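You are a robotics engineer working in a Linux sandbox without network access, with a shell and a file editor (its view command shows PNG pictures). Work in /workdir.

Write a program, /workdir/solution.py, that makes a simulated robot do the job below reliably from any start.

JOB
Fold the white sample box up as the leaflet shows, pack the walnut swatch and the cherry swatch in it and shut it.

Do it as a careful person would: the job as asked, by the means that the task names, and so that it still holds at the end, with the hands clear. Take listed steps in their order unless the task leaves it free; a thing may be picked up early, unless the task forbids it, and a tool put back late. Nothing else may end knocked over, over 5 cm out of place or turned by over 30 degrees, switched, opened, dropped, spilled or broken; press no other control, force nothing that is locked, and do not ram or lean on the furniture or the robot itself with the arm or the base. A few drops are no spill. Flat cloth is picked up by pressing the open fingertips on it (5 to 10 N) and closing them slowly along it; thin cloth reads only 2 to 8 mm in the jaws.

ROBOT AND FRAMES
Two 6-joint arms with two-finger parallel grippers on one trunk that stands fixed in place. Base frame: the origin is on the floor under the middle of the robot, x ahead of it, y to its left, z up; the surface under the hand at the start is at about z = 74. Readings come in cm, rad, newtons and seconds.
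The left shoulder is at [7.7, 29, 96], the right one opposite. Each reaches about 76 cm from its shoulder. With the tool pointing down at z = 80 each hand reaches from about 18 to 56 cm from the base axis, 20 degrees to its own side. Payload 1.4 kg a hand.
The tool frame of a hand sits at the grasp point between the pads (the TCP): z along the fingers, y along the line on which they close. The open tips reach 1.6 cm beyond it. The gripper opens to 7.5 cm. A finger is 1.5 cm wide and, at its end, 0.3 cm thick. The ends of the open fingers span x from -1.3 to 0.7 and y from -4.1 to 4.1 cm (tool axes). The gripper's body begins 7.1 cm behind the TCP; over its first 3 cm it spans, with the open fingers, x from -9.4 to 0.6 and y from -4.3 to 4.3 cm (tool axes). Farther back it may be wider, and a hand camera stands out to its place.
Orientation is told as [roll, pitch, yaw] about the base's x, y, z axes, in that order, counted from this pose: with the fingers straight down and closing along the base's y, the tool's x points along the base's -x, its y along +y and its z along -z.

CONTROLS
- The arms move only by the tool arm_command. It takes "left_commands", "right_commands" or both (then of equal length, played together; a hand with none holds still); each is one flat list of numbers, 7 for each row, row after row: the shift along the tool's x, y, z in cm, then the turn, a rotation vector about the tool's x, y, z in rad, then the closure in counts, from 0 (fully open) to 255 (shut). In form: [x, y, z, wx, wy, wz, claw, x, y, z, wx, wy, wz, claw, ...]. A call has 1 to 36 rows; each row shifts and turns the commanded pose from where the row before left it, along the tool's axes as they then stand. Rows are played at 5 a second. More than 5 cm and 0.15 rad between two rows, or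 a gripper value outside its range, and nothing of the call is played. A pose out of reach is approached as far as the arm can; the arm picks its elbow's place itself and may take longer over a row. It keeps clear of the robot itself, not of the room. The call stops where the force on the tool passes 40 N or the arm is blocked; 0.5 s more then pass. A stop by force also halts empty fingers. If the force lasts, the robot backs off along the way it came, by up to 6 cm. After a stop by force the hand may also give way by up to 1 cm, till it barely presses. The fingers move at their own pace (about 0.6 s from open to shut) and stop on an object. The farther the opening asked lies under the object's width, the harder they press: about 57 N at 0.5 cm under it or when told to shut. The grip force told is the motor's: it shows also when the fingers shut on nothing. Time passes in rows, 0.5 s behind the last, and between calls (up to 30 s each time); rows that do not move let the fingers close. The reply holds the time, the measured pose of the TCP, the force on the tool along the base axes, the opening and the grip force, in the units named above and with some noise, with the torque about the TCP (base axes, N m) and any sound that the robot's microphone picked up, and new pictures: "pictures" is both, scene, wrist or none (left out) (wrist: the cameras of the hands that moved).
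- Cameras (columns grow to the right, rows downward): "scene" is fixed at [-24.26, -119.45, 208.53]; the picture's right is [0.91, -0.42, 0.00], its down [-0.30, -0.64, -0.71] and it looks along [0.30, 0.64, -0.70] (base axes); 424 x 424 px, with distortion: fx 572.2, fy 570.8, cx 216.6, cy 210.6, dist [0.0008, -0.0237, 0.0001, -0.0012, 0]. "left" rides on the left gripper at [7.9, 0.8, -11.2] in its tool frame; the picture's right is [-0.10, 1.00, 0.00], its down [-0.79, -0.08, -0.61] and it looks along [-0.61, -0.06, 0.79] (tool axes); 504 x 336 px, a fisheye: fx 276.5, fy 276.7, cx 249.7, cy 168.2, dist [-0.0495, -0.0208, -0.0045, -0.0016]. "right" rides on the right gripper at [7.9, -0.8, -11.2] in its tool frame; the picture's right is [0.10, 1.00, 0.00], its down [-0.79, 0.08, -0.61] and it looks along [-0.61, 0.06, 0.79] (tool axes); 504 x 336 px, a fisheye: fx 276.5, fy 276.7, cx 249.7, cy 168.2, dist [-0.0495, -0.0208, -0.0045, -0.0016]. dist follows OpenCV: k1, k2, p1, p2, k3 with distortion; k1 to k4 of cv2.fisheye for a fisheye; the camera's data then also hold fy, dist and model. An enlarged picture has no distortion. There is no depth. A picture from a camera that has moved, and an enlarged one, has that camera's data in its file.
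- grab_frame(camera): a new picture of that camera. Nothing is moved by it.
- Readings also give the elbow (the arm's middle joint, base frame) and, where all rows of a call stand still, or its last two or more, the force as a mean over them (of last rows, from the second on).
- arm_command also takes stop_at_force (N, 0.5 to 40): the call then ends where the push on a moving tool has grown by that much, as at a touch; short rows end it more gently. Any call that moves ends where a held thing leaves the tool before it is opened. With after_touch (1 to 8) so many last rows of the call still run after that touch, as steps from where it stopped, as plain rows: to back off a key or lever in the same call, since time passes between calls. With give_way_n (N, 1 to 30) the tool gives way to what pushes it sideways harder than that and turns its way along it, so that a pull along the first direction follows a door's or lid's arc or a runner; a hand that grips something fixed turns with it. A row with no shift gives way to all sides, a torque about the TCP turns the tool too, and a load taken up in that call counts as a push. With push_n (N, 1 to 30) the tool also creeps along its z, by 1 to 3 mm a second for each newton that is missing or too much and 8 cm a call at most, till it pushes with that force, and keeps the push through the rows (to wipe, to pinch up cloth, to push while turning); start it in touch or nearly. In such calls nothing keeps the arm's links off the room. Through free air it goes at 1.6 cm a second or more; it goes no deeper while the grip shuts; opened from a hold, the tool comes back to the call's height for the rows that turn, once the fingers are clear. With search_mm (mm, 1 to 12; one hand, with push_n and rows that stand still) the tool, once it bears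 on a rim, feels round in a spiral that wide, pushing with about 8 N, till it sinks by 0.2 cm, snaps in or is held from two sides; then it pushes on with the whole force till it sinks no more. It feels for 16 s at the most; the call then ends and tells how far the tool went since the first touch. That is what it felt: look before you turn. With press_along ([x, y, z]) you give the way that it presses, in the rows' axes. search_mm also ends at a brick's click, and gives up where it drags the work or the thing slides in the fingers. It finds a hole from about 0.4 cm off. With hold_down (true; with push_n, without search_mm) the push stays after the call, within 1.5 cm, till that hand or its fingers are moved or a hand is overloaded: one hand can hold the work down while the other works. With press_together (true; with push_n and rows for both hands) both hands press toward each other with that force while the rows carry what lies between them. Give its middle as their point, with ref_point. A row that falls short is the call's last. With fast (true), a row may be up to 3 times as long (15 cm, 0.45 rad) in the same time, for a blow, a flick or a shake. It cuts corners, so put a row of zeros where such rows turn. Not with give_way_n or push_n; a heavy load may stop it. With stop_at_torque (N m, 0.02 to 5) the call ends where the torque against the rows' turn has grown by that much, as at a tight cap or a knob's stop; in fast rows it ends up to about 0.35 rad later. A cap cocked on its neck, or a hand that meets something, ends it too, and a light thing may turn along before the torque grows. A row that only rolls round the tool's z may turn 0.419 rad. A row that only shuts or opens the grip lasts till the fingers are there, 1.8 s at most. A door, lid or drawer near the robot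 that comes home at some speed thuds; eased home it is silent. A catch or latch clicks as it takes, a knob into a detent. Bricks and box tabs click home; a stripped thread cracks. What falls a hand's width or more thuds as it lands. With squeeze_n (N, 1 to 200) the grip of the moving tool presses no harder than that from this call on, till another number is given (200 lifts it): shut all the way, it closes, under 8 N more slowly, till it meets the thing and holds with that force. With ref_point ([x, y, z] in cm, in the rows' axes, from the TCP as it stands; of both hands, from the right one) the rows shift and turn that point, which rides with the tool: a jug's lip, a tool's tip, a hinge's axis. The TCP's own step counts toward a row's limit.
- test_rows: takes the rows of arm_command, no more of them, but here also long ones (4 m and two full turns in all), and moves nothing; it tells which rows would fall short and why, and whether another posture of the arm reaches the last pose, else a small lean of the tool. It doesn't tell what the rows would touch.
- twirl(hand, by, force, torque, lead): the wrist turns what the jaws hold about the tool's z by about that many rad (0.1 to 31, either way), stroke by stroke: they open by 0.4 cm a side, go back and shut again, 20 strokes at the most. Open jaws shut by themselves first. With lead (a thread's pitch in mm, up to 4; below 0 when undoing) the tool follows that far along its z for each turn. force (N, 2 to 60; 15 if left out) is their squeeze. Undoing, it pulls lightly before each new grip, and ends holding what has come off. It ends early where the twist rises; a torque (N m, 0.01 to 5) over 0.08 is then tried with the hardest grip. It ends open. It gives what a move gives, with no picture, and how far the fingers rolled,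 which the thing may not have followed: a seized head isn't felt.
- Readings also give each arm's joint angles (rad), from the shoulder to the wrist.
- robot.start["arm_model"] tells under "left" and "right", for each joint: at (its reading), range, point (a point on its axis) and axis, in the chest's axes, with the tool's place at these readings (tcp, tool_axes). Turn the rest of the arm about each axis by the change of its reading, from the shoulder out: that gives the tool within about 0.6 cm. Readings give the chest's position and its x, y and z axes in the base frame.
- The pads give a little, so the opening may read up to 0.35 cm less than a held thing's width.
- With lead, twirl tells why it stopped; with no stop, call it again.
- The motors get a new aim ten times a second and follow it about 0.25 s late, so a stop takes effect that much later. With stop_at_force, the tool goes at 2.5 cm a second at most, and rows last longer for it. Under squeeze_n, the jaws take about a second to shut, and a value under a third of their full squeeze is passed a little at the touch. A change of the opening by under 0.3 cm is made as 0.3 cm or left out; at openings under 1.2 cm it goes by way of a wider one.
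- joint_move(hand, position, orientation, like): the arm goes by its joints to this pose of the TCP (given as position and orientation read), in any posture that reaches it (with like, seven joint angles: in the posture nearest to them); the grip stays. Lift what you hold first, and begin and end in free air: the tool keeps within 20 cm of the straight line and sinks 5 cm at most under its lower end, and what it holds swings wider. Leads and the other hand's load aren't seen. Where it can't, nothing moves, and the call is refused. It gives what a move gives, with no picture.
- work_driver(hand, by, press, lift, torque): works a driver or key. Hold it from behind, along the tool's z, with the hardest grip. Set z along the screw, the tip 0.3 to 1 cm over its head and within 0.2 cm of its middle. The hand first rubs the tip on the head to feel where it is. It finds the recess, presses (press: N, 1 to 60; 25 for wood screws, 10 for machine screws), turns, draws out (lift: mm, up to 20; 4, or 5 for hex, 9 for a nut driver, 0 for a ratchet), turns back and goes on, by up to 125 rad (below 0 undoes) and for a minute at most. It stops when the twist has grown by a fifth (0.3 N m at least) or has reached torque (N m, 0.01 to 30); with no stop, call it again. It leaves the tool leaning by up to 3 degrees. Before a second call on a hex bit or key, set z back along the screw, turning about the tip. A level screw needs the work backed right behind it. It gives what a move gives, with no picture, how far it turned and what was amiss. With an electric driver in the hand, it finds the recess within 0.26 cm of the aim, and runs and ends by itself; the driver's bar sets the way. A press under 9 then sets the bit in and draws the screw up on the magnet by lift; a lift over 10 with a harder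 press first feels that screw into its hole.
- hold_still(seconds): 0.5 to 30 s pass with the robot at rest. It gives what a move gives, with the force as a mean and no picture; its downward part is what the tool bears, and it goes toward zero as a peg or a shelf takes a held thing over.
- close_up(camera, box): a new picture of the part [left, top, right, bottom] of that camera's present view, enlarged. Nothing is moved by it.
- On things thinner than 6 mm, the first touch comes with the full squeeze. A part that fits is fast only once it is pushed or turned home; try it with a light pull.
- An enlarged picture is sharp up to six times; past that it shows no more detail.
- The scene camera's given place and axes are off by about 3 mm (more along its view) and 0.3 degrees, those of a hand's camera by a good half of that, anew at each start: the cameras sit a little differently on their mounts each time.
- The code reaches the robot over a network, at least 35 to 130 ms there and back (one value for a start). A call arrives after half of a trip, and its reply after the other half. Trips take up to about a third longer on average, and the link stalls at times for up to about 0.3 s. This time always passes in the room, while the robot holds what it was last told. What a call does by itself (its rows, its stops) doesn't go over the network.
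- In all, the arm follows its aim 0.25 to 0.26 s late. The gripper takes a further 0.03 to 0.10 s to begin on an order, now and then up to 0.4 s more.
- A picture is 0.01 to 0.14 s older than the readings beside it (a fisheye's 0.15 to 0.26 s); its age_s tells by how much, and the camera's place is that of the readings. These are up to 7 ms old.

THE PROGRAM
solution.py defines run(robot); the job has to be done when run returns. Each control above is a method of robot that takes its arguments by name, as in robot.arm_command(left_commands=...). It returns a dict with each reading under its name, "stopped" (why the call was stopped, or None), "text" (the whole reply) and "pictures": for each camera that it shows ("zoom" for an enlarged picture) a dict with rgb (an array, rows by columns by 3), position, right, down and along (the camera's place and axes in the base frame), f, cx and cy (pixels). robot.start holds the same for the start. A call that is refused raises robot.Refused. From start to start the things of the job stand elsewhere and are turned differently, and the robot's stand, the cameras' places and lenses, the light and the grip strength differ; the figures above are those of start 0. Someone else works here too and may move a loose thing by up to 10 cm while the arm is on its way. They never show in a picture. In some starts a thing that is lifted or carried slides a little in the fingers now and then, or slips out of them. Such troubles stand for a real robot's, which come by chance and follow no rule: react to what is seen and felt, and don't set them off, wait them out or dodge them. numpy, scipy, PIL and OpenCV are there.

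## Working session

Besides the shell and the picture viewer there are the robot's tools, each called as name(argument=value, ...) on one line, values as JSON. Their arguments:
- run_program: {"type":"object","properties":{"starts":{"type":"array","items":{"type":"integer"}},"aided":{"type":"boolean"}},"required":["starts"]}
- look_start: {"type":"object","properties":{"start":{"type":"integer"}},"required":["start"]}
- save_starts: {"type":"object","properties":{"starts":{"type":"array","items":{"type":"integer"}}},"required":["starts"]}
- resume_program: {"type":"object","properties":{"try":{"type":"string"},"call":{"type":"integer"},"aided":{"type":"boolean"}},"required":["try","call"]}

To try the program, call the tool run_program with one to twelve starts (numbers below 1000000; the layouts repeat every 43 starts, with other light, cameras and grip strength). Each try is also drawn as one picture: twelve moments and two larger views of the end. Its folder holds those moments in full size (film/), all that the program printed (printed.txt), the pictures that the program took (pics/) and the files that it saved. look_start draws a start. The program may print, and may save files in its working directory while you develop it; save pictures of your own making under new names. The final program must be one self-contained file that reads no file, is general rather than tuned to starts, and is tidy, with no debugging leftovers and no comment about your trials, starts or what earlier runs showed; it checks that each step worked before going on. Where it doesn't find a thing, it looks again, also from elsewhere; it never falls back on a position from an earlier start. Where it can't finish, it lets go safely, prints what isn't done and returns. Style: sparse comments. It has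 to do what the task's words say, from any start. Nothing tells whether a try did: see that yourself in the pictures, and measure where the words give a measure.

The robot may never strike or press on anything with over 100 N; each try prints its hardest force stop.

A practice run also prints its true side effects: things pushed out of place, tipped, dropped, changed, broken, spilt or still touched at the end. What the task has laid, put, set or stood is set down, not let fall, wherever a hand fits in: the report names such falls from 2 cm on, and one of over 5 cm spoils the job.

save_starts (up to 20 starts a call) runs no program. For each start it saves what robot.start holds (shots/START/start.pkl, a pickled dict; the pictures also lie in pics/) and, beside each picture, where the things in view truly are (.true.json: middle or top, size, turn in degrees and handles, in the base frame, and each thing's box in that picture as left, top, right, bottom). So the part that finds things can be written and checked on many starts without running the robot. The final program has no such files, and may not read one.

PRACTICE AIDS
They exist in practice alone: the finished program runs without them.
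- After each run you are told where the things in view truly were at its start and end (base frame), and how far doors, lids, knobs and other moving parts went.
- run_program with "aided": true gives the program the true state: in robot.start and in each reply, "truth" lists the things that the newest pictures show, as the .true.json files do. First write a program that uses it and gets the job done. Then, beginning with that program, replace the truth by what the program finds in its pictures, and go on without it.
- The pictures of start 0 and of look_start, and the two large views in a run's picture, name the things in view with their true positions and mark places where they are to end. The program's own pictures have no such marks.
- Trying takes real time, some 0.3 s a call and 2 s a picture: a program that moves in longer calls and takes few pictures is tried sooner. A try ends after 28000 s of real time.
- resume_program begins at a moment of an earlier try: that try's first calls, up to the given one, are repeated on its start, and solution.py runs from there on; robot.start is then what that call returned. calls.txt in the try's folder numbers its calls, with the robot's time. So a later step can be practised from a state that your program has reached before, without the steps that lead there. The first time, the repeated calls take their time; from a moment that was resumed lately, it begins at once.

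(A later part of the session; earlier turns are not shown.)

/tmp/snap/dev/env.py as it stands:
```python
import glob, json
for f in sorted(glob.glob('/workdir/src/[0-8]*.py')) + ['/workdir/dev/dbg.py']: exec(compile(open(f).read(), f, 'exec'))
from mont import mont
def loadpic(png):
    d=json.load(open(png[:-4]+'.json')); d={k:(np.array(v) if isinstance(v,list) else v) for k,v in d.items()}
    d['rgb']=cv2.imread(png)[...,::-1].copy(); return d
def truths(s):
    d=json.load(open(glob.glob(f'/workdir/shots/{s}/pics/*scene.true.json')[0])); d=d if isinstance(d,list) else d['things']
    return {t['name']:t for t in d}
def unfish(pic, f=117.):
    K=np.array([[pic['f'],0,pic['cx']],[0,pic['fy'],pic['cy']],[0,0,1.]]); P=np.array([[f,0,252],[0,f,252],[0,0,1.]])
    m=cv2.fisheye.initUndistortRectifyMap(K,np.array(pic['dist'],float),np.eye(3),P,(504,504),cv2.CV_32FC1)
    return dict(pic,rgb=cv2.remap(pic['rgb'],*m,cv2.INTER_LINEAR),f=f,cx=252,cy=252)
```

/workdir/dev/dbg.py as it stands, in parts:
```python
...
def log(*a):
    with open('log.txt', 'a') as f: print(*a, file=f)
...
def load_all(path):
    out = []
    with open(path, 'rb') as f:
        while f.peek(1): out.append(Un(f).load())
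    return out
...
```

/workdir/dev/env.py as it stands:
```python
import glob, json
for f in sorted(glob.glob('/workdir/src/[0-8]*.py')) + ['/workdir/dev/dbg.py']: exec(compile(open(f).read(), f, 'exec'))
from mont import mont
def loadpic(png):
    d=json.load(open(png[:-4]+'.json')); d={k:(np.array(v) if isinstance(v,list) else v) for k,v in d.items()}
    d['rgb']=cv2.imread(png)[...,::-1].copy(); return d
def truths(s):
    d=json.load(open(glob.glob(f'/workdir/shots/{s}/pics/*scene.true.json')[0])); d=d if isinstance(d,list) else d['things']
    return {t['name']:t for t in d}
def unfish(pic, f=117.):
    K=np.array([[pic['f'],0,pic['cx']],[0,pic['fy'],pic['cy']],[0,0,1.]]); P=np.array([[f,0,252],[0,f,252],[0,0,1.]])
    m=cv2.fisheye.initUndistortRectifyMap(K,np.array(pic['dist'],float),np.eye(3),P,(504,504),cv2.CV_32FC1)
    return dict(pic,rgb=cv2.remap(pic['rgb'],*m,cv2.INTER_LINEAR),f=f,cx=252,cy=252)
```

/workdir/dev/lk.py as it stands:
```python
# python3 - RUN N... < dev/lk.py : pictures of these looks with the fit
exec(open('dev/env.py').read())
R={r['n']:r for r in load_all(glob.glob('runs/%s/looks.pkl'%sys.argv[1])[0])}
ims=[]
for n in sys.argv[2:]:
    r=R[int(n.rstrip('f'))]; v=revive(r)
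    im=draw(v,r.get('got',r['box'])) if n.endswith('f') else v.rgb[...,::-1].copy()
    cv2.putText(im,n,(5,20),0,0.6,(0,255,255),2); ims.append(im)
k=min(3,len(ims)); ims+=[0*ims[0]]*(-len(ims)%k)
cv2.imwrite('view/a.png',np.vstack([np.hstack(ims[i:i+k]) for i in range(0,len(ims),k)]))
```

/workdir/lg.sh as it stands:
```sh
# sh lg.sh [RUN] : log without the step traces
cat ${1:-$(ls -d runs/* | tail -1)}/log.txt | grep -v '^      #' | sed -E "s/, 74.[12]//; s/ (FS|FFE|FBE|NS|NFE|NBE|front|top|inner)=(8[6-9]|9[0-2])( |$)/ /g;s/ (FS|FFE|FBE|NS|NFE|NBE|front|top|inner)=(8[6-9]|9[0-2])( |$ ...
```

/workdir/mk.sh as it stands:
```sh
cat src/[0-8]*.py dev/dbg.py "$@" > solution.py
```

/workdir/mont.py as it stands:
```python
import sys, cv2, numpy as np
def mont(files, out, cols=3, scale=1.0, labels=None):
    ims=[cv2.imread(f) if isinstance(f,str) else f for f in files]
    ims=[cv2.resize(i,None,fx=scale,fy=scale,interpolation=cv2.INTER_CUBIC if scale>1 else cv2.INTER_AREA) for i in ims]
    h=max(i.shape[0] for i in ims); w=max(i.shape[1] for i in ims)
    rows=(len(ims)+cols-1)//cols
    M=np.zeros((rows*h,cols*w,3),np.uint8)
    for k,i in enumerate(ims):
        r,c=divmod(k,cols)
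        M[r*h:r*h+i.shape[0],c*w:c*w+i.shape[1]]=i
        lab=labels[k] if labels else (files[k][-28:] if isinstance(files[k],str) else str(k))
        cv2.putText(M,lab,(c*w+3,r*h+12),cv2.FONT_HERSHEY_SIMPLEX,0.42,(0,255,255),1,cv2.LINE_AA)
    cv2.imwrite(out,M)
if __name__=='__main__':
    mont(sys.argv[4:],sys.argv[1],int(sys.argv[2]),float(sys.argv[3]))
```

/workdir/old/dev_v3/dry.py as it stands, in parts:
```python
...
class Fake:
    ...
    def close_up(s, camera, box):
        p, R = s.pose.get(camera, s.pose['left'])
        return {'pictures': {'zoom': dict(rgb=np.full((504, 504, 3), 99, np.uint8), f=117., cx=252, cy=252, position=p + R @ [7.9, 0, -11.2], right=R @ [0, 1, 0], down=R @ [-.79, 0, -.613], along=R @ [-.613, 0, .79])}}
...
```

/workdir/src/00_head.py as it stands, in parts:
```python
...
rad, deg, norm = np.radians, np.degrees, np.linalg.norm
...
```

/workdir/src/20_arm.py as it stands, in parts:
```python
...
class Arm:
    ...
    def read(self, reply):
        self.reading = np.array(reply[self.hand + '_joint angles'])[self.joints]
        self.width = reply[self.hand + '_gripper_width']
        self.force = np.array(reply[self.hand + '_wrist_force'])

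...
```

View /workdir/view/a.png

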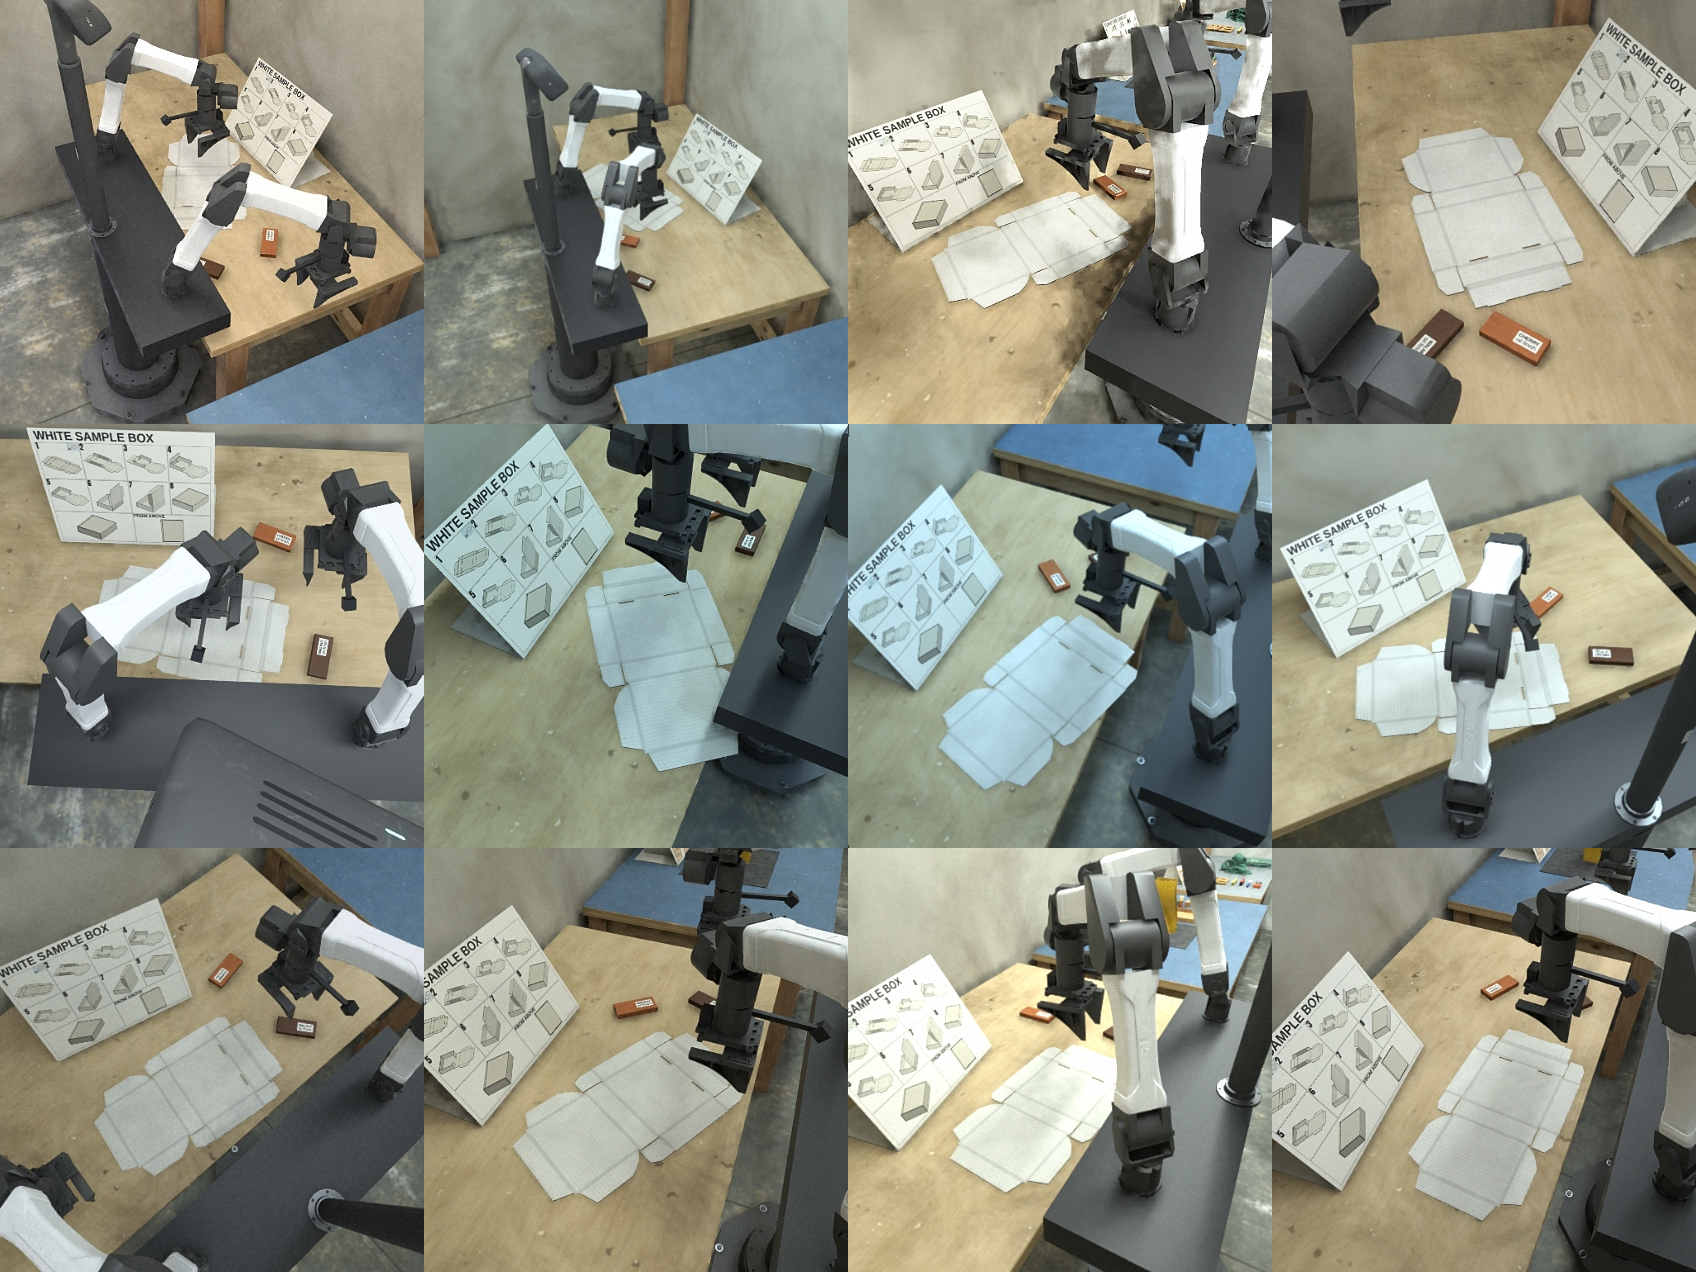

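```bash
cd /workdir; sh lg.sh runs/064_start11 | cut -c1-170 | tail -n +151; sh lg.sh runs/064_start4 | cut -c1-170 | sed -n '/== front/,$p'
```

```text
#529 ROLL_OVER front wall: right (0, -1, 0) merit 1.26 help (('base', 0, 5.5), 25, 0.0, 45, 20, -55)
  #531 look l 239/44 err(-0.5 -0.3 -1) front=55/50 top=60/51 inner=45/15 
  #539 look r 186/53 err(-0.5 -0.4 -1) top=60/51 inner=46/15 
  #559 look r 133/29 err(-0.4 -0.3 -0) front=90/49 top=70/20 inner=109/12 [front 90+-6.0]
   !! #561 arm_command left hand out of reach, approached as far as the arm can: row 4 (row 4: joint 4 at its end (1 is at the shoulder); short by 0.5 cm and 0.017 rad)
#561 TROUBLE Trouble('the left arm was stopped on its way') t=837 front=43 top=19 inner=11 FS=83 NFE=89 NBE=85 (45.2, 12.7, -24.0, 0)
  #566 look l 223/43 err(-0.5 -0.6 -0) front=97/43 top=70/19 inner=109/11 [front 97+-2.3]
#566 = t=842 front=43 top=19 inner=11 FS=83 NFE=89 NBE=85 (45.2, 12.7, -24.0, 0) | est err(-0.5 -0.6 -0) front=97/43 top=70/19 inner=109/11
#566 LOCK front wall: left (0, -1, 0) merit 1.50 help None
  #568 look l 155/13 err(-0.6 -0.5 -0) front=97/43 top=70/19 inner=109/11 
  #576 look l 160/25 err(-0.6 -0.1 -0) front=98/38 top=70/19 inner=109/11 
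  #585 look l 162/13 err(-0.7 -0.3 -0) front=97/38 top=70/19 inner=109/11 [front 97+-6.0]
  #587 look l 165/27 err(-0.6 -0.3 -0) front=99/38 top=70/19 inner=109/11 FS=86/83 [front 99+-5.3]
#587 = t=870 front=38 top=19 inner=11 FS=83 NFE=89 NBE=85 (44.8, 11.7, -24.0, 0) | est err(-0.6 -0.3 -0) front=99/38 top=70/19 inner=109/11 FS=86/83
#587 LOCK front wall: left (0, -1, 0) merit 1.50 help None
  #589 look l 157/13 err(-0.6 -0.3 -0) front=99/38 top=70/19 inner=109/11 FS=86/83 
  #598 look l 164/38 err(-0.6 -0.0 -0) front=99/39 top=70/19 inner=109/11 FS=86/83 
  #610 look l 167/13 err(-0.6 -0.2 -0) front=99/39 top=70/19 inner=109/11 FS=86/83 [front 99+-6.0]
  #612 look l 165/28 err(-0.5 -0.2 -0) front=101/39 top=70/19 inner=109/11 FS=86/83 [front 101+-5.1]
#612 = t=900 front=39 top=19 inner=11 FS=83 NFE=89 NBE=85 (44.2, 10.6, -24.0, 0) | est err(-0.5 -0.2 -0) front=101/39 top=70/19 inner=109/11 FS=86/83
#612 LOCK front wall: left (0, -1, 0) merit 1.50 help None
  #614 look l 157/18 err(-0.6 -0.3 -0) front=101/39 top=70/19 inner=109/11 FS=86/83 
  #621 look l 156/16 err(-0.5 -0.1 -0) front=101/38 top=70/19 inner=109/11 FS=86/83 
  #631 look l 167/21 err(-0.6 -0.3 -0) front=101/38 top=70/19 inner=109/11 FS=86/83 [front 101+-6.0]
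  #633 look l 168/29 err(-0.5 -0.2 0) front=103/38 top=70/19 inner=109/11 FS=86/83 [front 103+-5.0]
#633 = t=926 front=38 top=19 inner=11 FS=83 NFE=89 NBE=85 (43.8, 9.7, -24.0, 0) | est err(-0.5 -0.2 0) front=103/38 top=70/19 inner=109/11 FS=86/83
#633 LOCK front wall: left (0, -1, 0) merit 1.50 help None
  #635 look l 162/34 err(-0.6 -0.4 -0) front=103/38 top=70/19 inner=109/11 FS=86/83 
  #642 look l 157/18 err(-0.5 -0.1 -0) front=103/38 top=70/19 inner=109/11 FS=86/83 
  #654 look l 176/31 err(-0.6 -0.2 -0) front=93/38 top=90/19 inner=89/11 [front 93+-4.7]
  #656 look l 162/35 err(-0.5 -0.2 0) front=95/38 top=90/19 inner=89/11 [front 95+-3.2]
#656 = t=954 front=38 top=19 inner=11 FS=83 NFE=89 NBE=85 (43.3, 8.7, -24.0, 0) | est err(-0.5 -0.2 0) front=95/38 top=90/19 inner=89/11
#656 LOCK front wall: left (-2.2, -1, 14) merit 1.00 help None
  #658 look l 138/69 err(-0.5 -0.4 -0) front=96/38 top=90/19 inner=89/11 
  #667 look l 168/77 err(-0.6 -0.4 0) NFE=91/83 front=93/38 top=75/19 inner=104/11 [front 93+-2.8]
  #669 look l 169/40 err(-0.5 -0.3 0) NFE=91/83 front=93/38 top=90/19 inner=89/11 FS=86/83 [front 93+-2.8]
#669 = t=971 front=38 top=19 inner=11 FS=83 NFE=83 NBE=85 (43.3, 8.7, -24.0, 0) | est err(-0.5 -0.3 0) NFE=91/83 front=93/38 top=90/19 inner=89/11 FS=86/83
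GAVE UP in front Trouble('the front wall would not stay folded') t=971 front=38 top=19 inner=11 FS=83 NFE=83 NBE=85 (43.3, 8.7, -24.0, 0)
END t=978 front=38 top=19 inner=11 FS=83 NFE=83 NBE=85 (43.3, 8.7, -24.0, 0)
== front (real 1043 s, cpu 86 s)
#423 CARRY_OVER front wall: right (-2.2, -1, 28) merit 0.66 help (('base', 0, 5.5), 25, 0.0, 315, 35, -90)
  #426 look l 142/42 err(-0.7 0.2 0) inner=16/12 
  #431 look r 182/106 err(-0.5 -0.0 0) inner=15/12 
  #445 look r 264/114 err(-0.4 0.1 -0) FFE=85/89 [front 48+-1.9]
  #448 look r 220/79 err(-0.4 0.2 -0) FFE=85/89 [front 48+-2.1]
#448 = t=686 front=47 top=35 inner=19 NS=82 (41.2, 5.7, 13.0, 0) | est err(-0.4 0.2 -0) FFE=85/89
#448 ROLL_OVER front wall: right (0, -1, 0) merit 0.65 help (('base', 0, 5.5), 25, 0.0, 315, 35, -90)
  #450 look l 122/61 err(-0.5 0.2 0) FFE=85/89 
  #455 look r 215/42 err(-0.4 0.2 0) FFE=85/89 
  #473 look r 93/34 err(-0.4 -0.0 0) front=65/58 top=62/52 inner=47/63 FFE=85/88 [front 65+-3.3]
  #476 look r 284/42 err(-0.4 -0.1 0) front=55/51 top=62/52 inner=47/61 FFE=85/88 [front 55+-2.0]
#476 = t=724 front=51 top=52 inner=61 NS=83 (41.2, 5.8, 13.0, 0) | est err(-0.4 -0.1 0) front=55/51 top=62/52 inner=47/61 FFE=85/88
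#476 ROLL_OVER front wall: right (-2.2, -1, 0) merit 0.59 help (('base', 0, 5.5), 25, 0.0, 315, 35, -90)
  #479 look l 97/37 err(-0.5 0.1 0) front=55/51 top=62/52 inner=47/61 FFE=85/88 
  #483 look r 152/38 err(-0.5 0.0 0) top=64/52 inner=49/61 FFE=85/88 
   !! #493 arm_command stopped in row 1 (right hand): the held thing left the tool; the commanded pose is now the measured one
#493 TROUBLE Trouble('an arm was stopped') t=749 top=66 inner=67 NS=82 (40.5, 5.7, 14.0, 0)
  #501 look r 292/82 err(-0.1 -0.6 -0) front=33/16 inner=43/62 FFE=85/88 [front 33+-3.2]
#501 = t=762 front=16 top=54 inner=62 NS=81 (40.5, 7.2, 14.0, 0) | est err(-0.1 -0.6 -0) front=33/16 inner=43/62 FFE=85/88
#501 ROLL_OVER front wall: right (0, -1, 14) merit 0.71 help (('base', 0, 5.5), 25, 0.0, 315, 35, -90)
  #504 look l 114/68 err(-0.5 -0.0 0) front=32/16 inner=44/62 FFE=85/88 
  #512 look r 196/90 err(-0.4 -0.3 0) front=26/16 inner=49/62 FFE=84/88 
  #528 look r 159/36 err(-0.4 -0.1 -0) front=31/16 inner=44/62 FFE=84/89 [front 31+-4.1]
  #531 look r 323/55 err(-0.4 -0.0 -0) front=26/16 inner=49/62 FFE=84/89 [front 26+-3.2]
#531 = t=806 front=16 top=54 inner=62 NS=81 (40.6, 7.0, 16.0, 0) | est err(-0.4 -0.0 -0) front=26/16 inner=49/62 FFE=84/89
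#531 CARRY_OVER front wall: right (2.2, -1, 14) merit 0.57 help (('base', 0, 5.5), 25, 0.0, 315, 35, -90)
  #534 look l 124/46 err(-0.5 0.1 0) front=25/16 top=57/54 inner=50/62 FFE=84/89 
  #542 look r 221/82 err(-0.3 -0.0 -0) front=21/16 top=59/54 inner=52/62 FFE=83/89 
  #557 look r 273/87 err(-0.0 -0.5 -1) front=25/16 inner=49/62 FFE=83/89 [front 25+-3.0]
  #560 look r 268/70 err(-0.1 -0.3 -1) front=23/16 top=59/54 inner=51/62 FFE=83/89 [front 23+-2.9]
#560 = t=846 front=16 top=54 inner=62 NS=81 (40.1, 8.8, 17.0, 0) | est err(-0.1 -0.3 -1) front=23/16 top=59/54 inner=51/62 FFE=83/89
#560 CARRY_OVER front wall: right (2.2, -1, 14) merit 0.79 help (('base', 0, 5.5), 25, 0.0, 315, 35, -90)
  #562 look l 105/35 err(-0.4 0.0 -0) front=22/16 top=60/54 inner=52/62 FFE=83/89 
  #570 look r 219/74 err(-0.3 0.0 -0) front=19/16 top=61/54 inner=53/62 FFE=83/89 
  #586 look r 282/83 err(-0.0 -0.3 -0) front=22/17 top=60/54 inner=52/62 FFE=83/89 [front 22+-2.8]
  #589 look r 271/62 err(-0.2 -0.2 -0) front=21/17 top=61/54 inner=52/62 FFE=82/89 [front 21+-2.8]
#589 = t=882 front=17 top=54 inner=62 NS=80 (39.6, 10.4, 17.0, 0) | est err(-0.2 -0.2 -0) front=21/17 top=61/54 inner=52/62 FFE=82/89
#589 CARRY_OVER front wall: right (2.2, -1, 14) merit 0.84 help (('base', 0, 5.5), 25, 0.0, 315, 35, -90)
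  #591 look l 113/34 err(-0.4 0.1 1) top=62/54 inner=53/62 FFE=82/89 
  #598 look r 218/67 err(-0.3 0.1 0) top=62/54 inner=55/62 FFE=82/89 
  #613 look r 278/63 err(-0.3 0.1 0) top=60/54 inner=55/62 FFE=82/86 [front 16+-3.3]
  #616 look r 268/66 err(-0.3 0.1 0) front=17/14 top=60/54 inner=53/62 FFE=82/86 [front 17+-3.1]
#616 = t=915 front=14 top=54 inner=62 NS=80 (39.6, 10.4, 17.0, 0) | est err(-0.3 0.1 0) front=17/14 top=60/54 inner=53/62 FFE=82/86
#616 CARRY_OVER front wall: right (0, -1, 0) merit 0.53 help (('base', 0, 5.5), 25, 0.0, 315, 35, -90)
  #618 look l 123/31 err(-0.4 0.1 1) top=61/54 inner=54/62 FFE=81/86 
  #625 look r 203/73 err(-0.5 0.0 1) top=61/54 inner=55/62 FFE=80/86 
  #640 look r 255/73 err(-0.5 0.0 1) top=61/54 FS=88/85 inner=55/62 FFE=80/89 [front 15+-3.6]
  #643 look r 232/19 err(-0.5 0.1 1) top=62/54 inner=55/62 FFE=81/89 [front 15+-3.3]
#643 = t=949 front=14 top=54 inner=62 FS=85 NS=80 (39.6, 10.4, 17.0, 0) | est err(-0.5 0.1 1) top=62/54 inner=55/62 FFE=81/89
GAVE UP in front Trouble('the front wall would not stay folded') t=949 front=14 top=54 inner=62 FS=85 NS=80 (39.6, 10.4, 17.0, 0)
END t=958 front=14 top=54 inner=62 FS=85 NS=80 (39.6, 10.4, 17.0, 0)
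```

```bash
cd /workdir; export OMP_NUM_THREADS=1 OPENBLAS_NUM_THREADS=1; python3 - 064_start11 566 566f 587f 504 504f 529f < dev/lk.py; grep -A14 -E '#513 look|#539 look' runs/064_start11/log.txt | cut -c1-170;  grep -A12 -E '#455 look|#483 look' runs/064_start4/log.txt | cut -c1-170
```

```text
  #513 look r 199/54 err(-0.3 -0.2 -1) FS=87/83 
      #516 r at [ 0.3 -8.   8. ] lag [-0.3  0.1 -0.1] F [-0.  1. -1.] ff [ 0.  1. -1.] w6.0 front=67 top=42 inner=16 FS=83 (43.6, 12.1, -31.0)
      #517 r at [ 0.1 -5.3  6.7] lag [-0.1  0.2  0.1] F [-0.  1. -3.] ff [-0.  1. -3.] w6.0 front=79 top=56 inner=21 (43.6, 12.1, -31.0)
      #518 r at [ 0.1 -4.6  4.9] lag [-0.1  0.5  0.4] F [-1.  0. -5.] ff [-0. -0. -5.] w5.5 front=83 top=72 inner=28 FS=86 FFE=94 (43.6, 12.1, -31.0)
      #519 r at [ 0.1 -4.3  4. ] lag [-0.1  0.1  0. ] F [-0.  1. -5.] ff [-0.  0. -5.] w4.5 front=86 top=80 inner=30 FS=89 (43.6, 12.1, -31.0)
      #520 r at [ 0.1 -3.9  3.5] lag [-0.1 -0.7 -0.4] F [-0.  1. -5.] ff [ 0.  1. -5.] w4.3 NFE=94 front=91 top=84 (43.6, 12.1, -31.0)
   !! #521 arm_command stopped in row 1 (right hand): the held thing left the tool; the commanded pose is now the measured one
#521 TROUBLE Trouble('an arm was stopped') t=778 front=89 top=96 inner=30 FS=90 FFE=91 FBE=90 NS=90 NFE=90 NBE=85 (43.6, 12.2, 74.1, -31.0, 0)
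  #529 look l 240/79 err(-0.5 -0.6 -0) front=55/50 top=59/51 inner=45/15 [front 55+-2.3]
#529 = t=792 front=50 top=51 inner=15 FS=83 FFE=88 FBE=90 NS=88 NFE=89 NBE=85 (43.9, 12.8, 74.1, -31.0, 0) | est err(-0.5 -0.6 -0) front=55/50 top=59/51 inner=45/15
#529 ROLL_OVER front wall: right (0, -1, 0) merit 1.26 help (('base', 0, 5.5), 25, 0.0, 45, 20, -55)
  #531 look l 239/44 err(-0.5 -0.3 -1) front=55/50 top=60/51 inner=45/15 
  #539 look r 186/53 err(-0.5 -0.4 -1) top=60/51 inner=46/15 
      #545 r at [ 0.1 -6.9  4.9] lag [-0.1  0.8  0.4] F [-0.  1. -2.] ff [-0. -0. -1.] w6.0 NFE=89 front=48 back=-0 top=51 inner=15 FS=83 FFE=88 (43.9, 12.8, -31.0)
      #546 r at [ 0.2 -5.   6.5] lag [-0.2 -0.   0.3] F [-0.  0. -1.] ff [ 0.  1. -3.] w6.0  (43.8, 12.8, -31.0)
      #547 r at [-0.  -6.2  3.3] lag [0.  2.2 2. ] F [-0.  1. -2.] ff [ 0. -0. -5.] w5.4 front=46 (43.9, 12.9, -31.0)
      #548 r at [ 0.1 -5.8  2.8] lag [-0.1  1.5  1.2] F [-0.  1. -2.] ff [ 0.  0. -5.] w4.6 front=47 (44.0, 13.5, -30.0)
      #549 r at [ 0.1 -4.3  3. ] lag [-0.1 -0.3  0.1] F [-0.  1. -1.] ff [-0.  1. -5.] w4.2 front=49 (44.4, 15.2, -27.0)
      #550 r at [ 0.2 -3.9  2.9] lag [-0.2 -1.3 -0.5] F [-0.  0. -1.] ff [ 0.  2. -4.] w3.6 front=50 (44.7, 16.1, -26.0)
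      #551 r at [ 0.1 -7.8  0.1] lag [-0.1 -0.5  1.4] F [ 0. -0. -2.] ff [ 0.  2. -9.] w3.6 front=48 top=53 FS=88 (44.8, 16.0, -25.0)
      #552 r at [ 0.1 -7.9  0. ] lag [-0.1 -0.4  0.3] F [-0.  0. -7.] ff [  0.   2. -12.] w3.6 front=45 top=59 inner=18 FS=92 FFE=90 (45.0, 16.0, -25.0)
      #553 r at [-0.1 -7.6  0.8] lag [ 0.1 -0.7 -0.3] F [0. 0. 1.] ff [0. 2. 0.] w3.6 front=48 top=51 inner=16 FS=83 (44.9, 16.2, -25.0)
  #559 look r 133/29 err(-0.4 -0.3 -0) front=90/49 top=70/20 inner=109/12 [front 90+-6.0]
   !! #561 arm_command left hand out of reach, approached as far as the arm can: row 4 (row 4: joint 4 at its end (1 is at the shoulder); short by 0.5 cm and 0.017 rad)
#561 TROUBLE Trouble('the left arm was stopped on its way') t=837 front=43 top=19 inner=11 FS=83 FFE=89 FBE=90 NS=88 NFE=89 NBE=85 (45.2, 12.7, 74.2, -24.0, 0)
  #566 look l 223/43 err(-0.5 -0.6 -0) front=97/43 top=70/19 inner=109/11 [front 97+-2.3]
#566 = t=842 front=43 top=19 inner=11 FS=83 FFE=89 FBE=90 NS=88 NFE=89 NBE=85 (45.2, 12.7, 74.2, -24.0, 0) | est err(-0.5 -0.6 -0) front=97/43 top=70/19 inner=109/11
  #455 look r 215/42 err(-0.4 0.2 0) FFE=85/89 
      #459 r at [-0.2 -7.6  7.8] lag [ 0.2 -0.1  0. ] F [-0.  0.  0.] ff [-0.  1. -1.] w6.0 NS=82 front=66 NFE=88 top=42 inner=21 FFE=89 (41.2, 5.7, 13.0)
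      #460 r at [-0.3 -5.   6.5] lag [ 0.3 -0.   0.3] F [-0.  0. -1.] ff [-0.  1. -3.] w6.0 front=78 top=53 inner=26 (41.2, 5.7, 13.0)
      #461 r at [-0.2 -4.5  4.9] lag [0.2 0.4 0.3] F [ 0. -0. -3.] ff [-0. -0. -5.] w5.5 NS=85 front=80 NFE=92 top=65 inner=36 (41.2, 5.7, 13.0)
      #462 r at [-0.2 -4.2  3.9] lag [ 0.2 -0.   0.2] F [ 0. -0. -3.] ff [ 0.  0. -5.] w4.6 NS=88 front=85 NFE=94 top=74 inner=38 (41.2, 5.7, 13.0)
      #463 r at [-0.2 -3.9  3.4] lag [ 0.2 -0.7 -0.3] F [ 0. -0. -3.] ff [ 0.  1. -5.] w4.2 front=90 inner=39 FFE=94 (41.2, 5.7, 13.0)
      #464 r at [-0.2 -4.5  3. ] lag [ 0.2 -0.7 -0.6] F [-0.  0. -3.] ff [-0.  2. -4.] w3.5 NFE=92 top=85 FS=89 inner=42 FFE=92 (41.2, 5.8, 13.0)
      #465 r at [-0.  -8.4  0. ] lag [0.  0.  1.5] F [-0.  1. -3.] ff [ 0.  2. -9.] w3.5 NS=90 front=88 NFE=90 top=96 FS=90 inner=54 FFE=90 (41.2, 5.8, 13.0)
      #466 r at [-0.  -8.2  0. ] lag [ 0.  -0.1  0.3] F [-0.  0. -6.] ff [  0.   2. -12.] w3.6 inner=52 (41.2, 5.8, 13.0)
      #467 r at [-0.1 -8.   0.2] lag [ 0.1 -0.3  0.3] F [-0.  0.  5.] ff [0. 2. 0.] w3.7 top=94 inner=47 (41.2, 5.8, 13.0)
  #473 look r 93/34 err(-0.4 -0.0 0) front=65/58 top=62/52 inner=47/63 FFE=85/88 [front 65+-3.3]
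  #476 look r 284/42 err(-0.4 -0.1 0) front=55/51 top=62/52 inner=47/61 FFE=85/88 [front 55+-2.0]
#476 = t=724 front=51 top=52 inner=61 FS=87 FFE=88 FBE=91 NS=83 NFE=86 NBE=89 (41.2, 5.8, 74.1, 13.0, 0) | est err(-0.4 -0.1 0) front=55/51 top=62/52 inner=47/61 FFE=85/8
--
  #483 look r 152/38 err(-0.5 0.0 0) top=64/52 inner=49/61 FFE=85/88 
      #486 r at [-2.5 -6.4  5.1] lag [ 0.3  0.3 -0.2] F [ 0.  1. -2.] ff [-0. -0. -1.] w6.1 NS=84 front=58 NFE=95 top=52 FS=87 inner=62 FFE=88 (41.2, 5.8, 13.0)
      #487 r at [-2.7 -4.8  5.7] lag [ 0.5 -0.2  1.1] F [ 0. -0.  1.] ff [-0.  1. -3.] w6.1 NS=82 front=52 NFE=90 (41.2, 5.8, 13.0)
      #488 r at [-2.6 -6.1  4.4] lag [0.4 2.1 0.9] F [ 0.  2. -1.] ff [ 0. -0. -5.] w5.5 front=37 inner=60 (41.2, 5.8, 13.0)
      #489 r at [-2.6 -6.9  4.1] lag [ 0.4  2.7 -0.1] F [ 0.  6. -5.] ff [ 0.  0. -5.] w4.6 NFE=89 top=59 (41.2, 5.8, 13.0)
      #490 r at [-2.6 -7.2  3.9] lag [ 0.4  2.6 -0.8] F [ 1. 10. -9.] ff [-0.  1. -5.] w4.3 NS=83 front=36 NFE=92 top=67 inner=54 (41.2, 5.8, 13.0)
      #491 r at [-2.5 -7.5  3.6] lag [ 0.3  2.3 -1.2] F [  1.  11. -11.] ff [-0.  2. -4.] w4.3 NS=86 NFE=96 top=74 inner=50 FFE=90 (41.2, 5.8, 13.0)
      #492 r at [ -2.5 -11.    3.4] lag [ 0.3  2.7 -1.9] F [  1.  10. -19.] ff [-0.  2. -9.] w4.2 NS=88 NFE=109 top=76 FS=90 FFE=106 (41.2, 5.8, 13.0)
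   !! #493 arm_command stopped in row 1 (right hand): the held thing left the tool; the commanded pose is now the measured one
#493 TROUBLE Trouble('an arm was stopped') t=749 top=66 inner=67 FS=87 FFE=88 FBE=91 NS=82 NFE=89 NBE=89 (40.5, 5.7, 74.2, 14.0, 0)
  #501 look r 292/82 err(-0.1 -0.6 -0) front=33/16 inner=43/62 FFE=85/88 [front 33+-3.2]
#501 = t=762 front=16 top=54 inner=62 FS=87 FFE=88 FBE=91 NS=81 NFE=89 NBE=89 (40.5, 7.2, 74.2, 14.0, 0) | est err(-0.1 -0.6 -0) front=33/16 inner=43/62 FFE=85/88
#501 ROLL_OVER front wall: right (0, -1, 14) merit 0.71 help (('base', 0, 5.5), 25, 0.0, 315, 35, -90)
```

View /workdir/view/a.png

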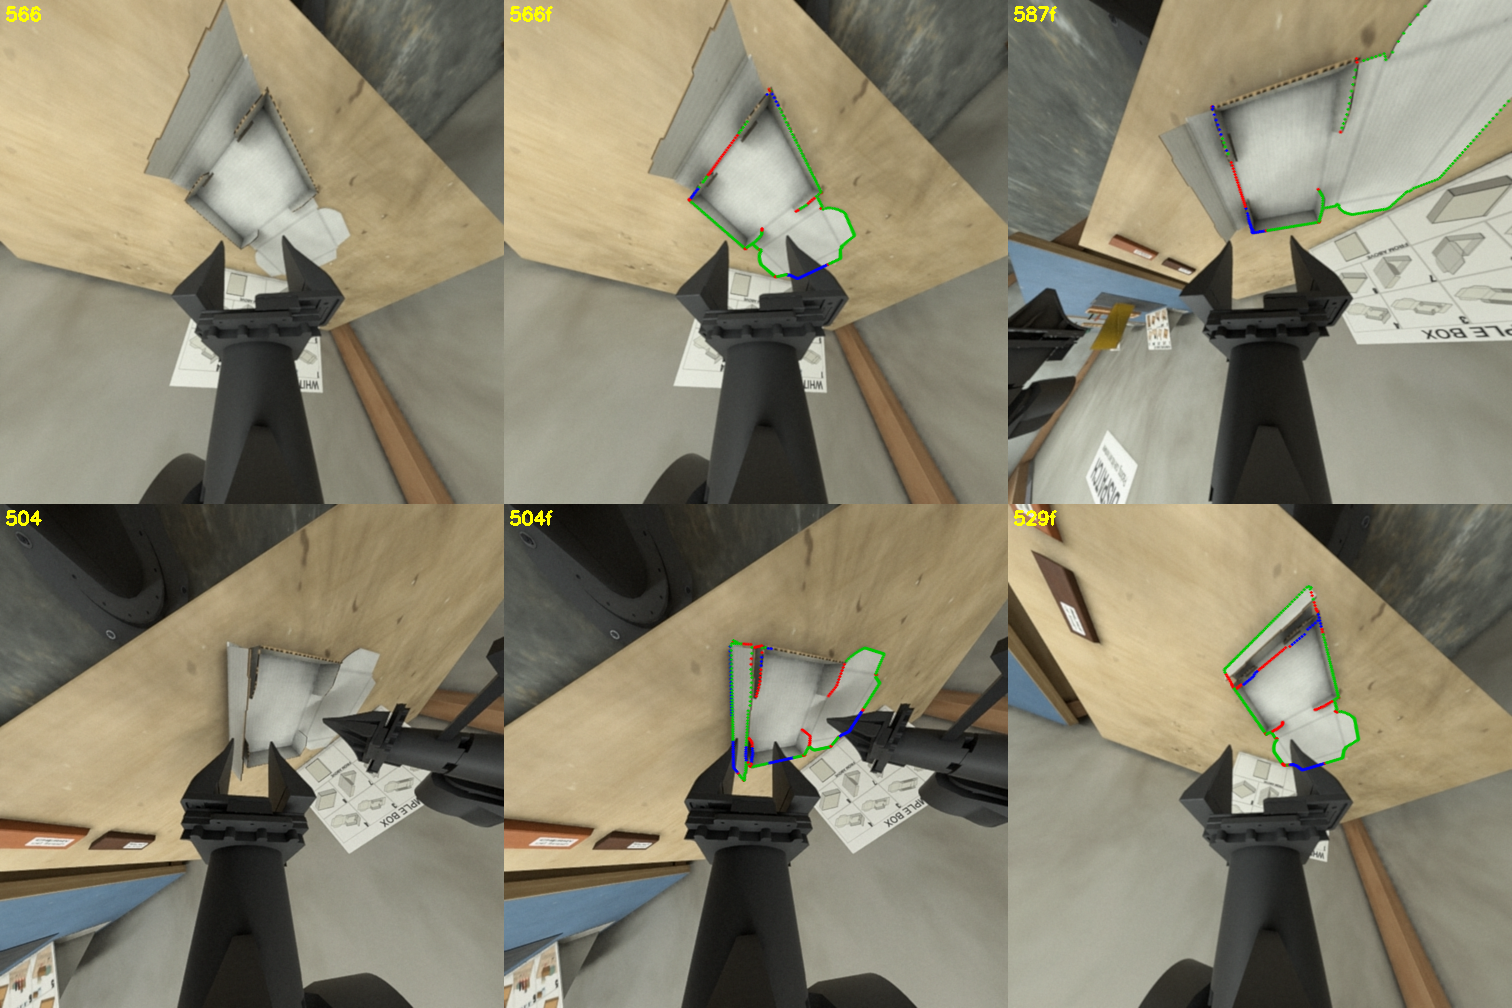

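```bash
cd /workdir; cat > dev/e1.py <<'EOF'
def run(robot):
    p0 = robot.start['pictures']['left']; M0 = np.array([p0['right'], p0['down'], p0['along']])
    for box in ([100, 0, 400, 20], [100, 0, 400, 100], [150, 0, 350, 200], [100, -100, 400, 100], [0, 0, 60, 300], [200, 0, 300, 8]):
        try:
            p = robot.close_up(camera='left', box=box)['pictures']['zoom']; a = M0 @ p['along']
            print(box, p['rgb'].shape, round(p['f']), p['cx'], p['cy'], 'half fov %.1f' % deg(np.arctan(p['cx'] / p['f'])), 'dir', deg(np.arctan2(a[:2], a[2])).round(1))
        except robot.Refused as e: print(box, e)
EOF
sh mk.sh dev/e1.py
```

```text
(no output)
```

run_program(starts=[11], aided=true)

```text
start 11: the program ran to its end; ended at 1 s after 6 calls; force stops 0; side effects: none; picture: runs/065_start11/film.png
truly, at the start (base frame, cm): white sample box middle [41.9, 12.7, 74.1], turned -3.0 degrees; walnut swatch middle [37.3, -25.7, 74.8], turned -38.0 degrees; white sample box inside top [41.9, 12.9, 74.3], turned -3.0 degrees; cherry swatch middle [58.8, -20.7, 74.8], turned 63.0 degrees; white sample box left side middle [29.9, 13.2, 74.1], turned to 0.0 degrees (shut 90.0, open 0.0); white sample box left front ear middle [29.5, 2.5, 74.1], turned to -0.0 degrees (shut 90.0, open 0.0); white sample box left back ear middle [30.4, 23.7, 74.1], turned to 0.0 degrees (shut 90.0, open 0.0); white sample box front wall middle [41.5, 2.2, 74.1], turned to -0.0 degrees (shut 90.0, open 0.0); white sample box back wall middle [42.4, 23.2, 74.1], turned to -0.0 degrees (shut 90.0, open 0.0); white sample box wall top middle [41.3, -0.5, 74.1], turned to -0.0 degrees (shut 90.0, open 0.0); white sample box inner wall middle [41.2, -3.2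, 74.1], turned to 0.0 degrees (shut 90.0, open 0.0); white sample box left lid wing middle [31.9, 34.0, 74.1], turned to 0.0 degrees (shut 90.0, open 0.0); white sample box right side middle [53.9, 12.1, 74.1], turned to 0.0 degrees (shut 90.0, open 0.0); white sample box lid middle [42.8, 33.2, 74.1], turned to 0.0 degrees (shut 90.0, open 0.0); white sample box right front ear middle [53.4, 1.4, 74.1], turned to -0.0 degrees (shut 90.0, open 0.0); white sample box right back ear middle [54.4, 22.6, 74.1], turned to 0.0 degrees (shut 90.0, open 0.0)
truly, at the end (base frame, cm): white sample box middle [41.9, 12.7, 74.1], turned -3.0 degrees; walnut swatch middle [37.3, -25.7, 74.8], turned -38.0 degrees; white sample box inside top [41.9, 12.9, 74.3], turned -3.0 degrees; cherry swatch middle [58.8, -20.7, 74.8], turned 63.0 degrees; white sample box left side middle [29.9, 13.2, 74.1], turned to 0.0 degrees (shut 90.0, open 0.0); white sample box left front ear middle [29.5, 2.5, 74.1], turned to -0.0 degrees (shut 90.0, open 0.0); white sample box left back ear middle [30.4, 23.7, 74.1], turned to 0.0 degrees (shut 90.0, open 0.0); white sample box front wall middle [41.5, 2.2, 74.1], turned to -0.0 degrees (shut 90.0, open 0.0); white sample box back wall middle [42.4, 23.2, 74.1], turned to -0.0 degrees (shut 90.0, open 0.0); white sample box wall top middle [41.3, -0.5, 74.1], turned to -0.0 degrees (shut 90.0, open 0.0); white sample box inner wall middle [41.2, -3.2, 74.1], turned to 0.0 degrees (shut 90.0, open 0.0); white sample box left lid wing middle [31.9, 34.0, 74.1], turned to 0.0 degrees (shut 90.0, open 0.0); white sample box right side middle [53.9, 12.1, 74.1], turned to 0.0 degrees (shut 90.0, open 0.0); white sample box lid middle [42.8, 33.2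, 74.1], turned to 0.0 degrees (shut 90.0, open 0.0); white sample box right front ear middle [53.4, 1.4, 74.1], turned to -0.0 degrees (shut 90.0, open 0.0); white sample box right back ear middle [54.4, 22.6, 74.1], turned to 0.0 degrees (shut 90.0, open 0.0)
truly, parts that move: white sample box left side turns from 90 (shut) to 0 (open) degrees: 0 at the start, 0 to 0 on the way, 0 at the end; white sample box left front ear turns from 90 (shut) to 0 (open) degrees: -0 at the start, -0 to -0 on the way, -0 at the end; white sample box left back ear turns from 90 (shut) to 0 (open) degrees: 0 at the start, 0 to 0 on the way, 0 at the end; white sample box front wall turns from 90 (shut) to 0 (open) degrees: -0 at the start, -0 to -0 on the way, -0 at the end; white sample box back wall turns from 90 (shut) to 0 (open) degrees: -0 at the start, -0 to -0 on the way, -0 at the end; white sample box wall top turns from 90 (shut) to 0 (open) degrees: -0 at the start, -0 to -0 on the way, -0 at the end; white sample box inner wall turns from 90 (shut) to 0 (open) degrees: 0 at the start, 0 to 0 on the way, 0 at the end; white sample box left lid wing turns from 90 (shut) to 0 (open) degrees: 0 at the start, 0 to 0 on the way, 0 at the end
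[100, 0, 400, 20] (504, 504, 3) 328 251.0 492.3 half fov 37.5 dir [0. 0.]
[100, 0, 400, 100] (504, 504, 3) 328 251.0 434.4 half fov 37.5 dir [0. 0.]
[150, 0, 350, 200] (504, 504, 3) 549 251.0 430.1 half fov 24.6 dir [0. 0.]
[100, -100, 400, 100] -100 is not a number from 0 to 336
[0, 0, 60, 300] (504, 504, 3) 118 251.8 251.8 half fov 65.0 dir [0. 0.]
[200, 0, 300, 8] (504, 504, 3) 1161 250.0 1064.8 half fov 12.1 dir [0. 0.]
```

```bash
cd /workdir; export OMP_NUM_THREADS=1 OPENBLAS_NUM_THREADS=1; grep -h spot runs/064_start1/log.txt runs/064_start2/log.txt | cut -c1-110 | head -30; python3 - <<'EOF'
exec(open('dev/env.py').read())
ims=[]
for run,n in (('064_start11',566),('064_start4',476),('064_start1',None),('064_start2',None)):
    L=load_all('runs/%s/looks.pkl'%run); R={r['n']:r for r in L}
    if n is None: n=[r['n'] for r in L if not r.get('survey')][2]; print(run,[r['n'] for r in L])
    rgb=cv2.imdecode(R[n]['png'],1).astype(np.float32); l=cv2.GaussianBlur(np.log(rgb+5),(0,0),0.7); c=l[...,0]-l[...,2]
    ims.append(np.vstack([rgb[:330,:,::-1].astype(np.uint8),cv2.cvtColor(np.clip(200-c*250,0,255).astype(np.uint8),cv2.COLOR_GRAY2BGR)[:330]]))
cv2.imwrite('view/a.png',np.vstack([np.hstack(ims[:2]),np.hstack(ims[2:])]))
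EOF
```

```text
  #4 spot [ 22.81 -15.58 -47.36] 0.84 ('wal', [22.5, -15.4, 74.8], -48.0, 0)
  #4 spot [ 24.23   6.6  -36.1 ] 0.87 ('che', [24.0, 6.8, 74.8], 144.0, 0)
  #12 spot [ 22.62 -15.4  -47.36] 0.87 ('wal', [22.5, -15.4, 74.8], -48.0, 0)
  #28 spot [ 40.61 -30.81   0.  ] 0.97 ('wal', [40.4, -30.9, 74.8], 0.0, 0)
  #30 spot [ 24.17   6.98 -36.1 ] 0.43 ('che', [24.0, 6.8, 74.8], 144.0, 0)
  #32 spot [ 24.23   7.   -35.81] 0.44 ('che', [24.0, 6.8, 74.8], 144.0, 0)
  #34 spot [ 20.5  -22.96  88.94] 0.34 ('wal', [40.4, -30.9, 74.8], 0.0, 0)
  #36 spot [74.75  1.25 13.86] 0.35 ('wal', [40.4, -30.9, 74.8], 0.0, 0)
  #39 spot [ 24.4    6.81 -36.39] 0.77 ('che', [24.0, 6.8, 74.8], 144.0, 0)
  #42 spot [ 24.02   7.   -36.39] 0.45 ('che', [24.0, 6.8, 74.8], 144.0, 0)
  #44 spot [ 24.23   7.   -35.81] 0.44 ('che', [24.0, 6.8, 74.8], 144.0, 0)
  #46 spot [ 20.31 -21.46  88.94] 0.34 ('wal', [40.4, -30.9, 74.8], 0.0, 0)
  #48 spot [74.71  1.25 13.86] 0.34 ('wal', [40.4, -30.9, 74.8], 0.0, 0)
  #51 spot [ 24.4    6.77 -35.81] 0.77 ('che', [24.0, 6.8, 74.8], 144.0, 0)
  #54 spot [ 24.08   6.9  -35.81] 0.44 ('che', [24.0, 6.8, 74.8], 144.0, 0)
  #56 spot [ 24.04   7.   -36.1 ] 0.43 ('che', [24.0, 6.8, 74.8], 144.0, 0)
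  #58 spot [ 21.31 -20.54  88.94] 0.34 ('wal', [40.4, -30.9, 74.8], 0.0, 0)
  #60 spot [74.92  1.06 13.86] 0.34 ('wal', [40.4, -30.9, 74.8], 0.0, 0)
  #63 spot [ 24.42   6.65 -36.67] 0.78 ('che', [24.0, 6.8, 74.8], 144.0, 0)
  #66 spot [ 24.1    6.96 -36.67] 0.47 ('che', [24.0, 6.8, 74.8], 144.0, 0)
  #68 spot [ 24.23   7.   -35.81] 0.44 ('che', [24.0, 6.8, 74.8], 144.0, 0)
  #70 spot [ 20.12 -23.96  88.94] 0.35 ('wal', [40.4, -30.9, 74.8], 0.0, 0)
  #72 spot [74.33  1.   13.86] 0.35 ('wal', [40.4, -30.9, 74.8], 0.0, 0)
  #75 spot [ 24.4    6.62 -36.39] 0.77 ('che', [24.0, 6.8, 74.8], 144.0, 0)
  #78 spot [ 24.08   6.94 -36.39] 0.48 ('che', [24.0, 6.8, 74.8], 144.0, 0)
  #80 spot [ 24.04   7.   -35.81] 0.45 ('che', [24.0, 6.8, 74.8], 144.0, 0)
  #82 spot [ 20.31 -32.25 -91.25] 0.33 ('wal', [40.4, -30.9, 74.8], 0.0, 0)
  #84 spot [74.75  1.06 13.86] 0.35 ('wal', [40.4, -30.9, 74.8], 0.0, 0)
  #87 spot [ 24.42   6.65 -36.67] 0.77 ('che', [24.0, 6.8, 74.8], 144.0, 0)
  #90 spot [ 23.92   6.96 -36.67] 0.48 ('che', [24.0, 6.8, 74.8], 144.0, 0)
064_start1 [2, 4, 7, 10, 12, 28, 30, 32, 34, 36, 39, 42, 44, 46, 48, 51, 54, 56, 58, 60, 63, 66, 68, 70, 72, 75, 78, 80, 82, 84, 87, 90, 92, 94, 96, 99, 102, 104, 106, 108, 111, 114, 116, 118, 120, 123, 126, 128, 130, 132, 135, 138, 140, 142, 144, 147, 150, 152, 154, 156, 159]
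064_start2 [2, 4, 7, 10, 12, 25, 27, 43, 45, 47, 49, 51, 53, 55, 58, 61, 63]
```

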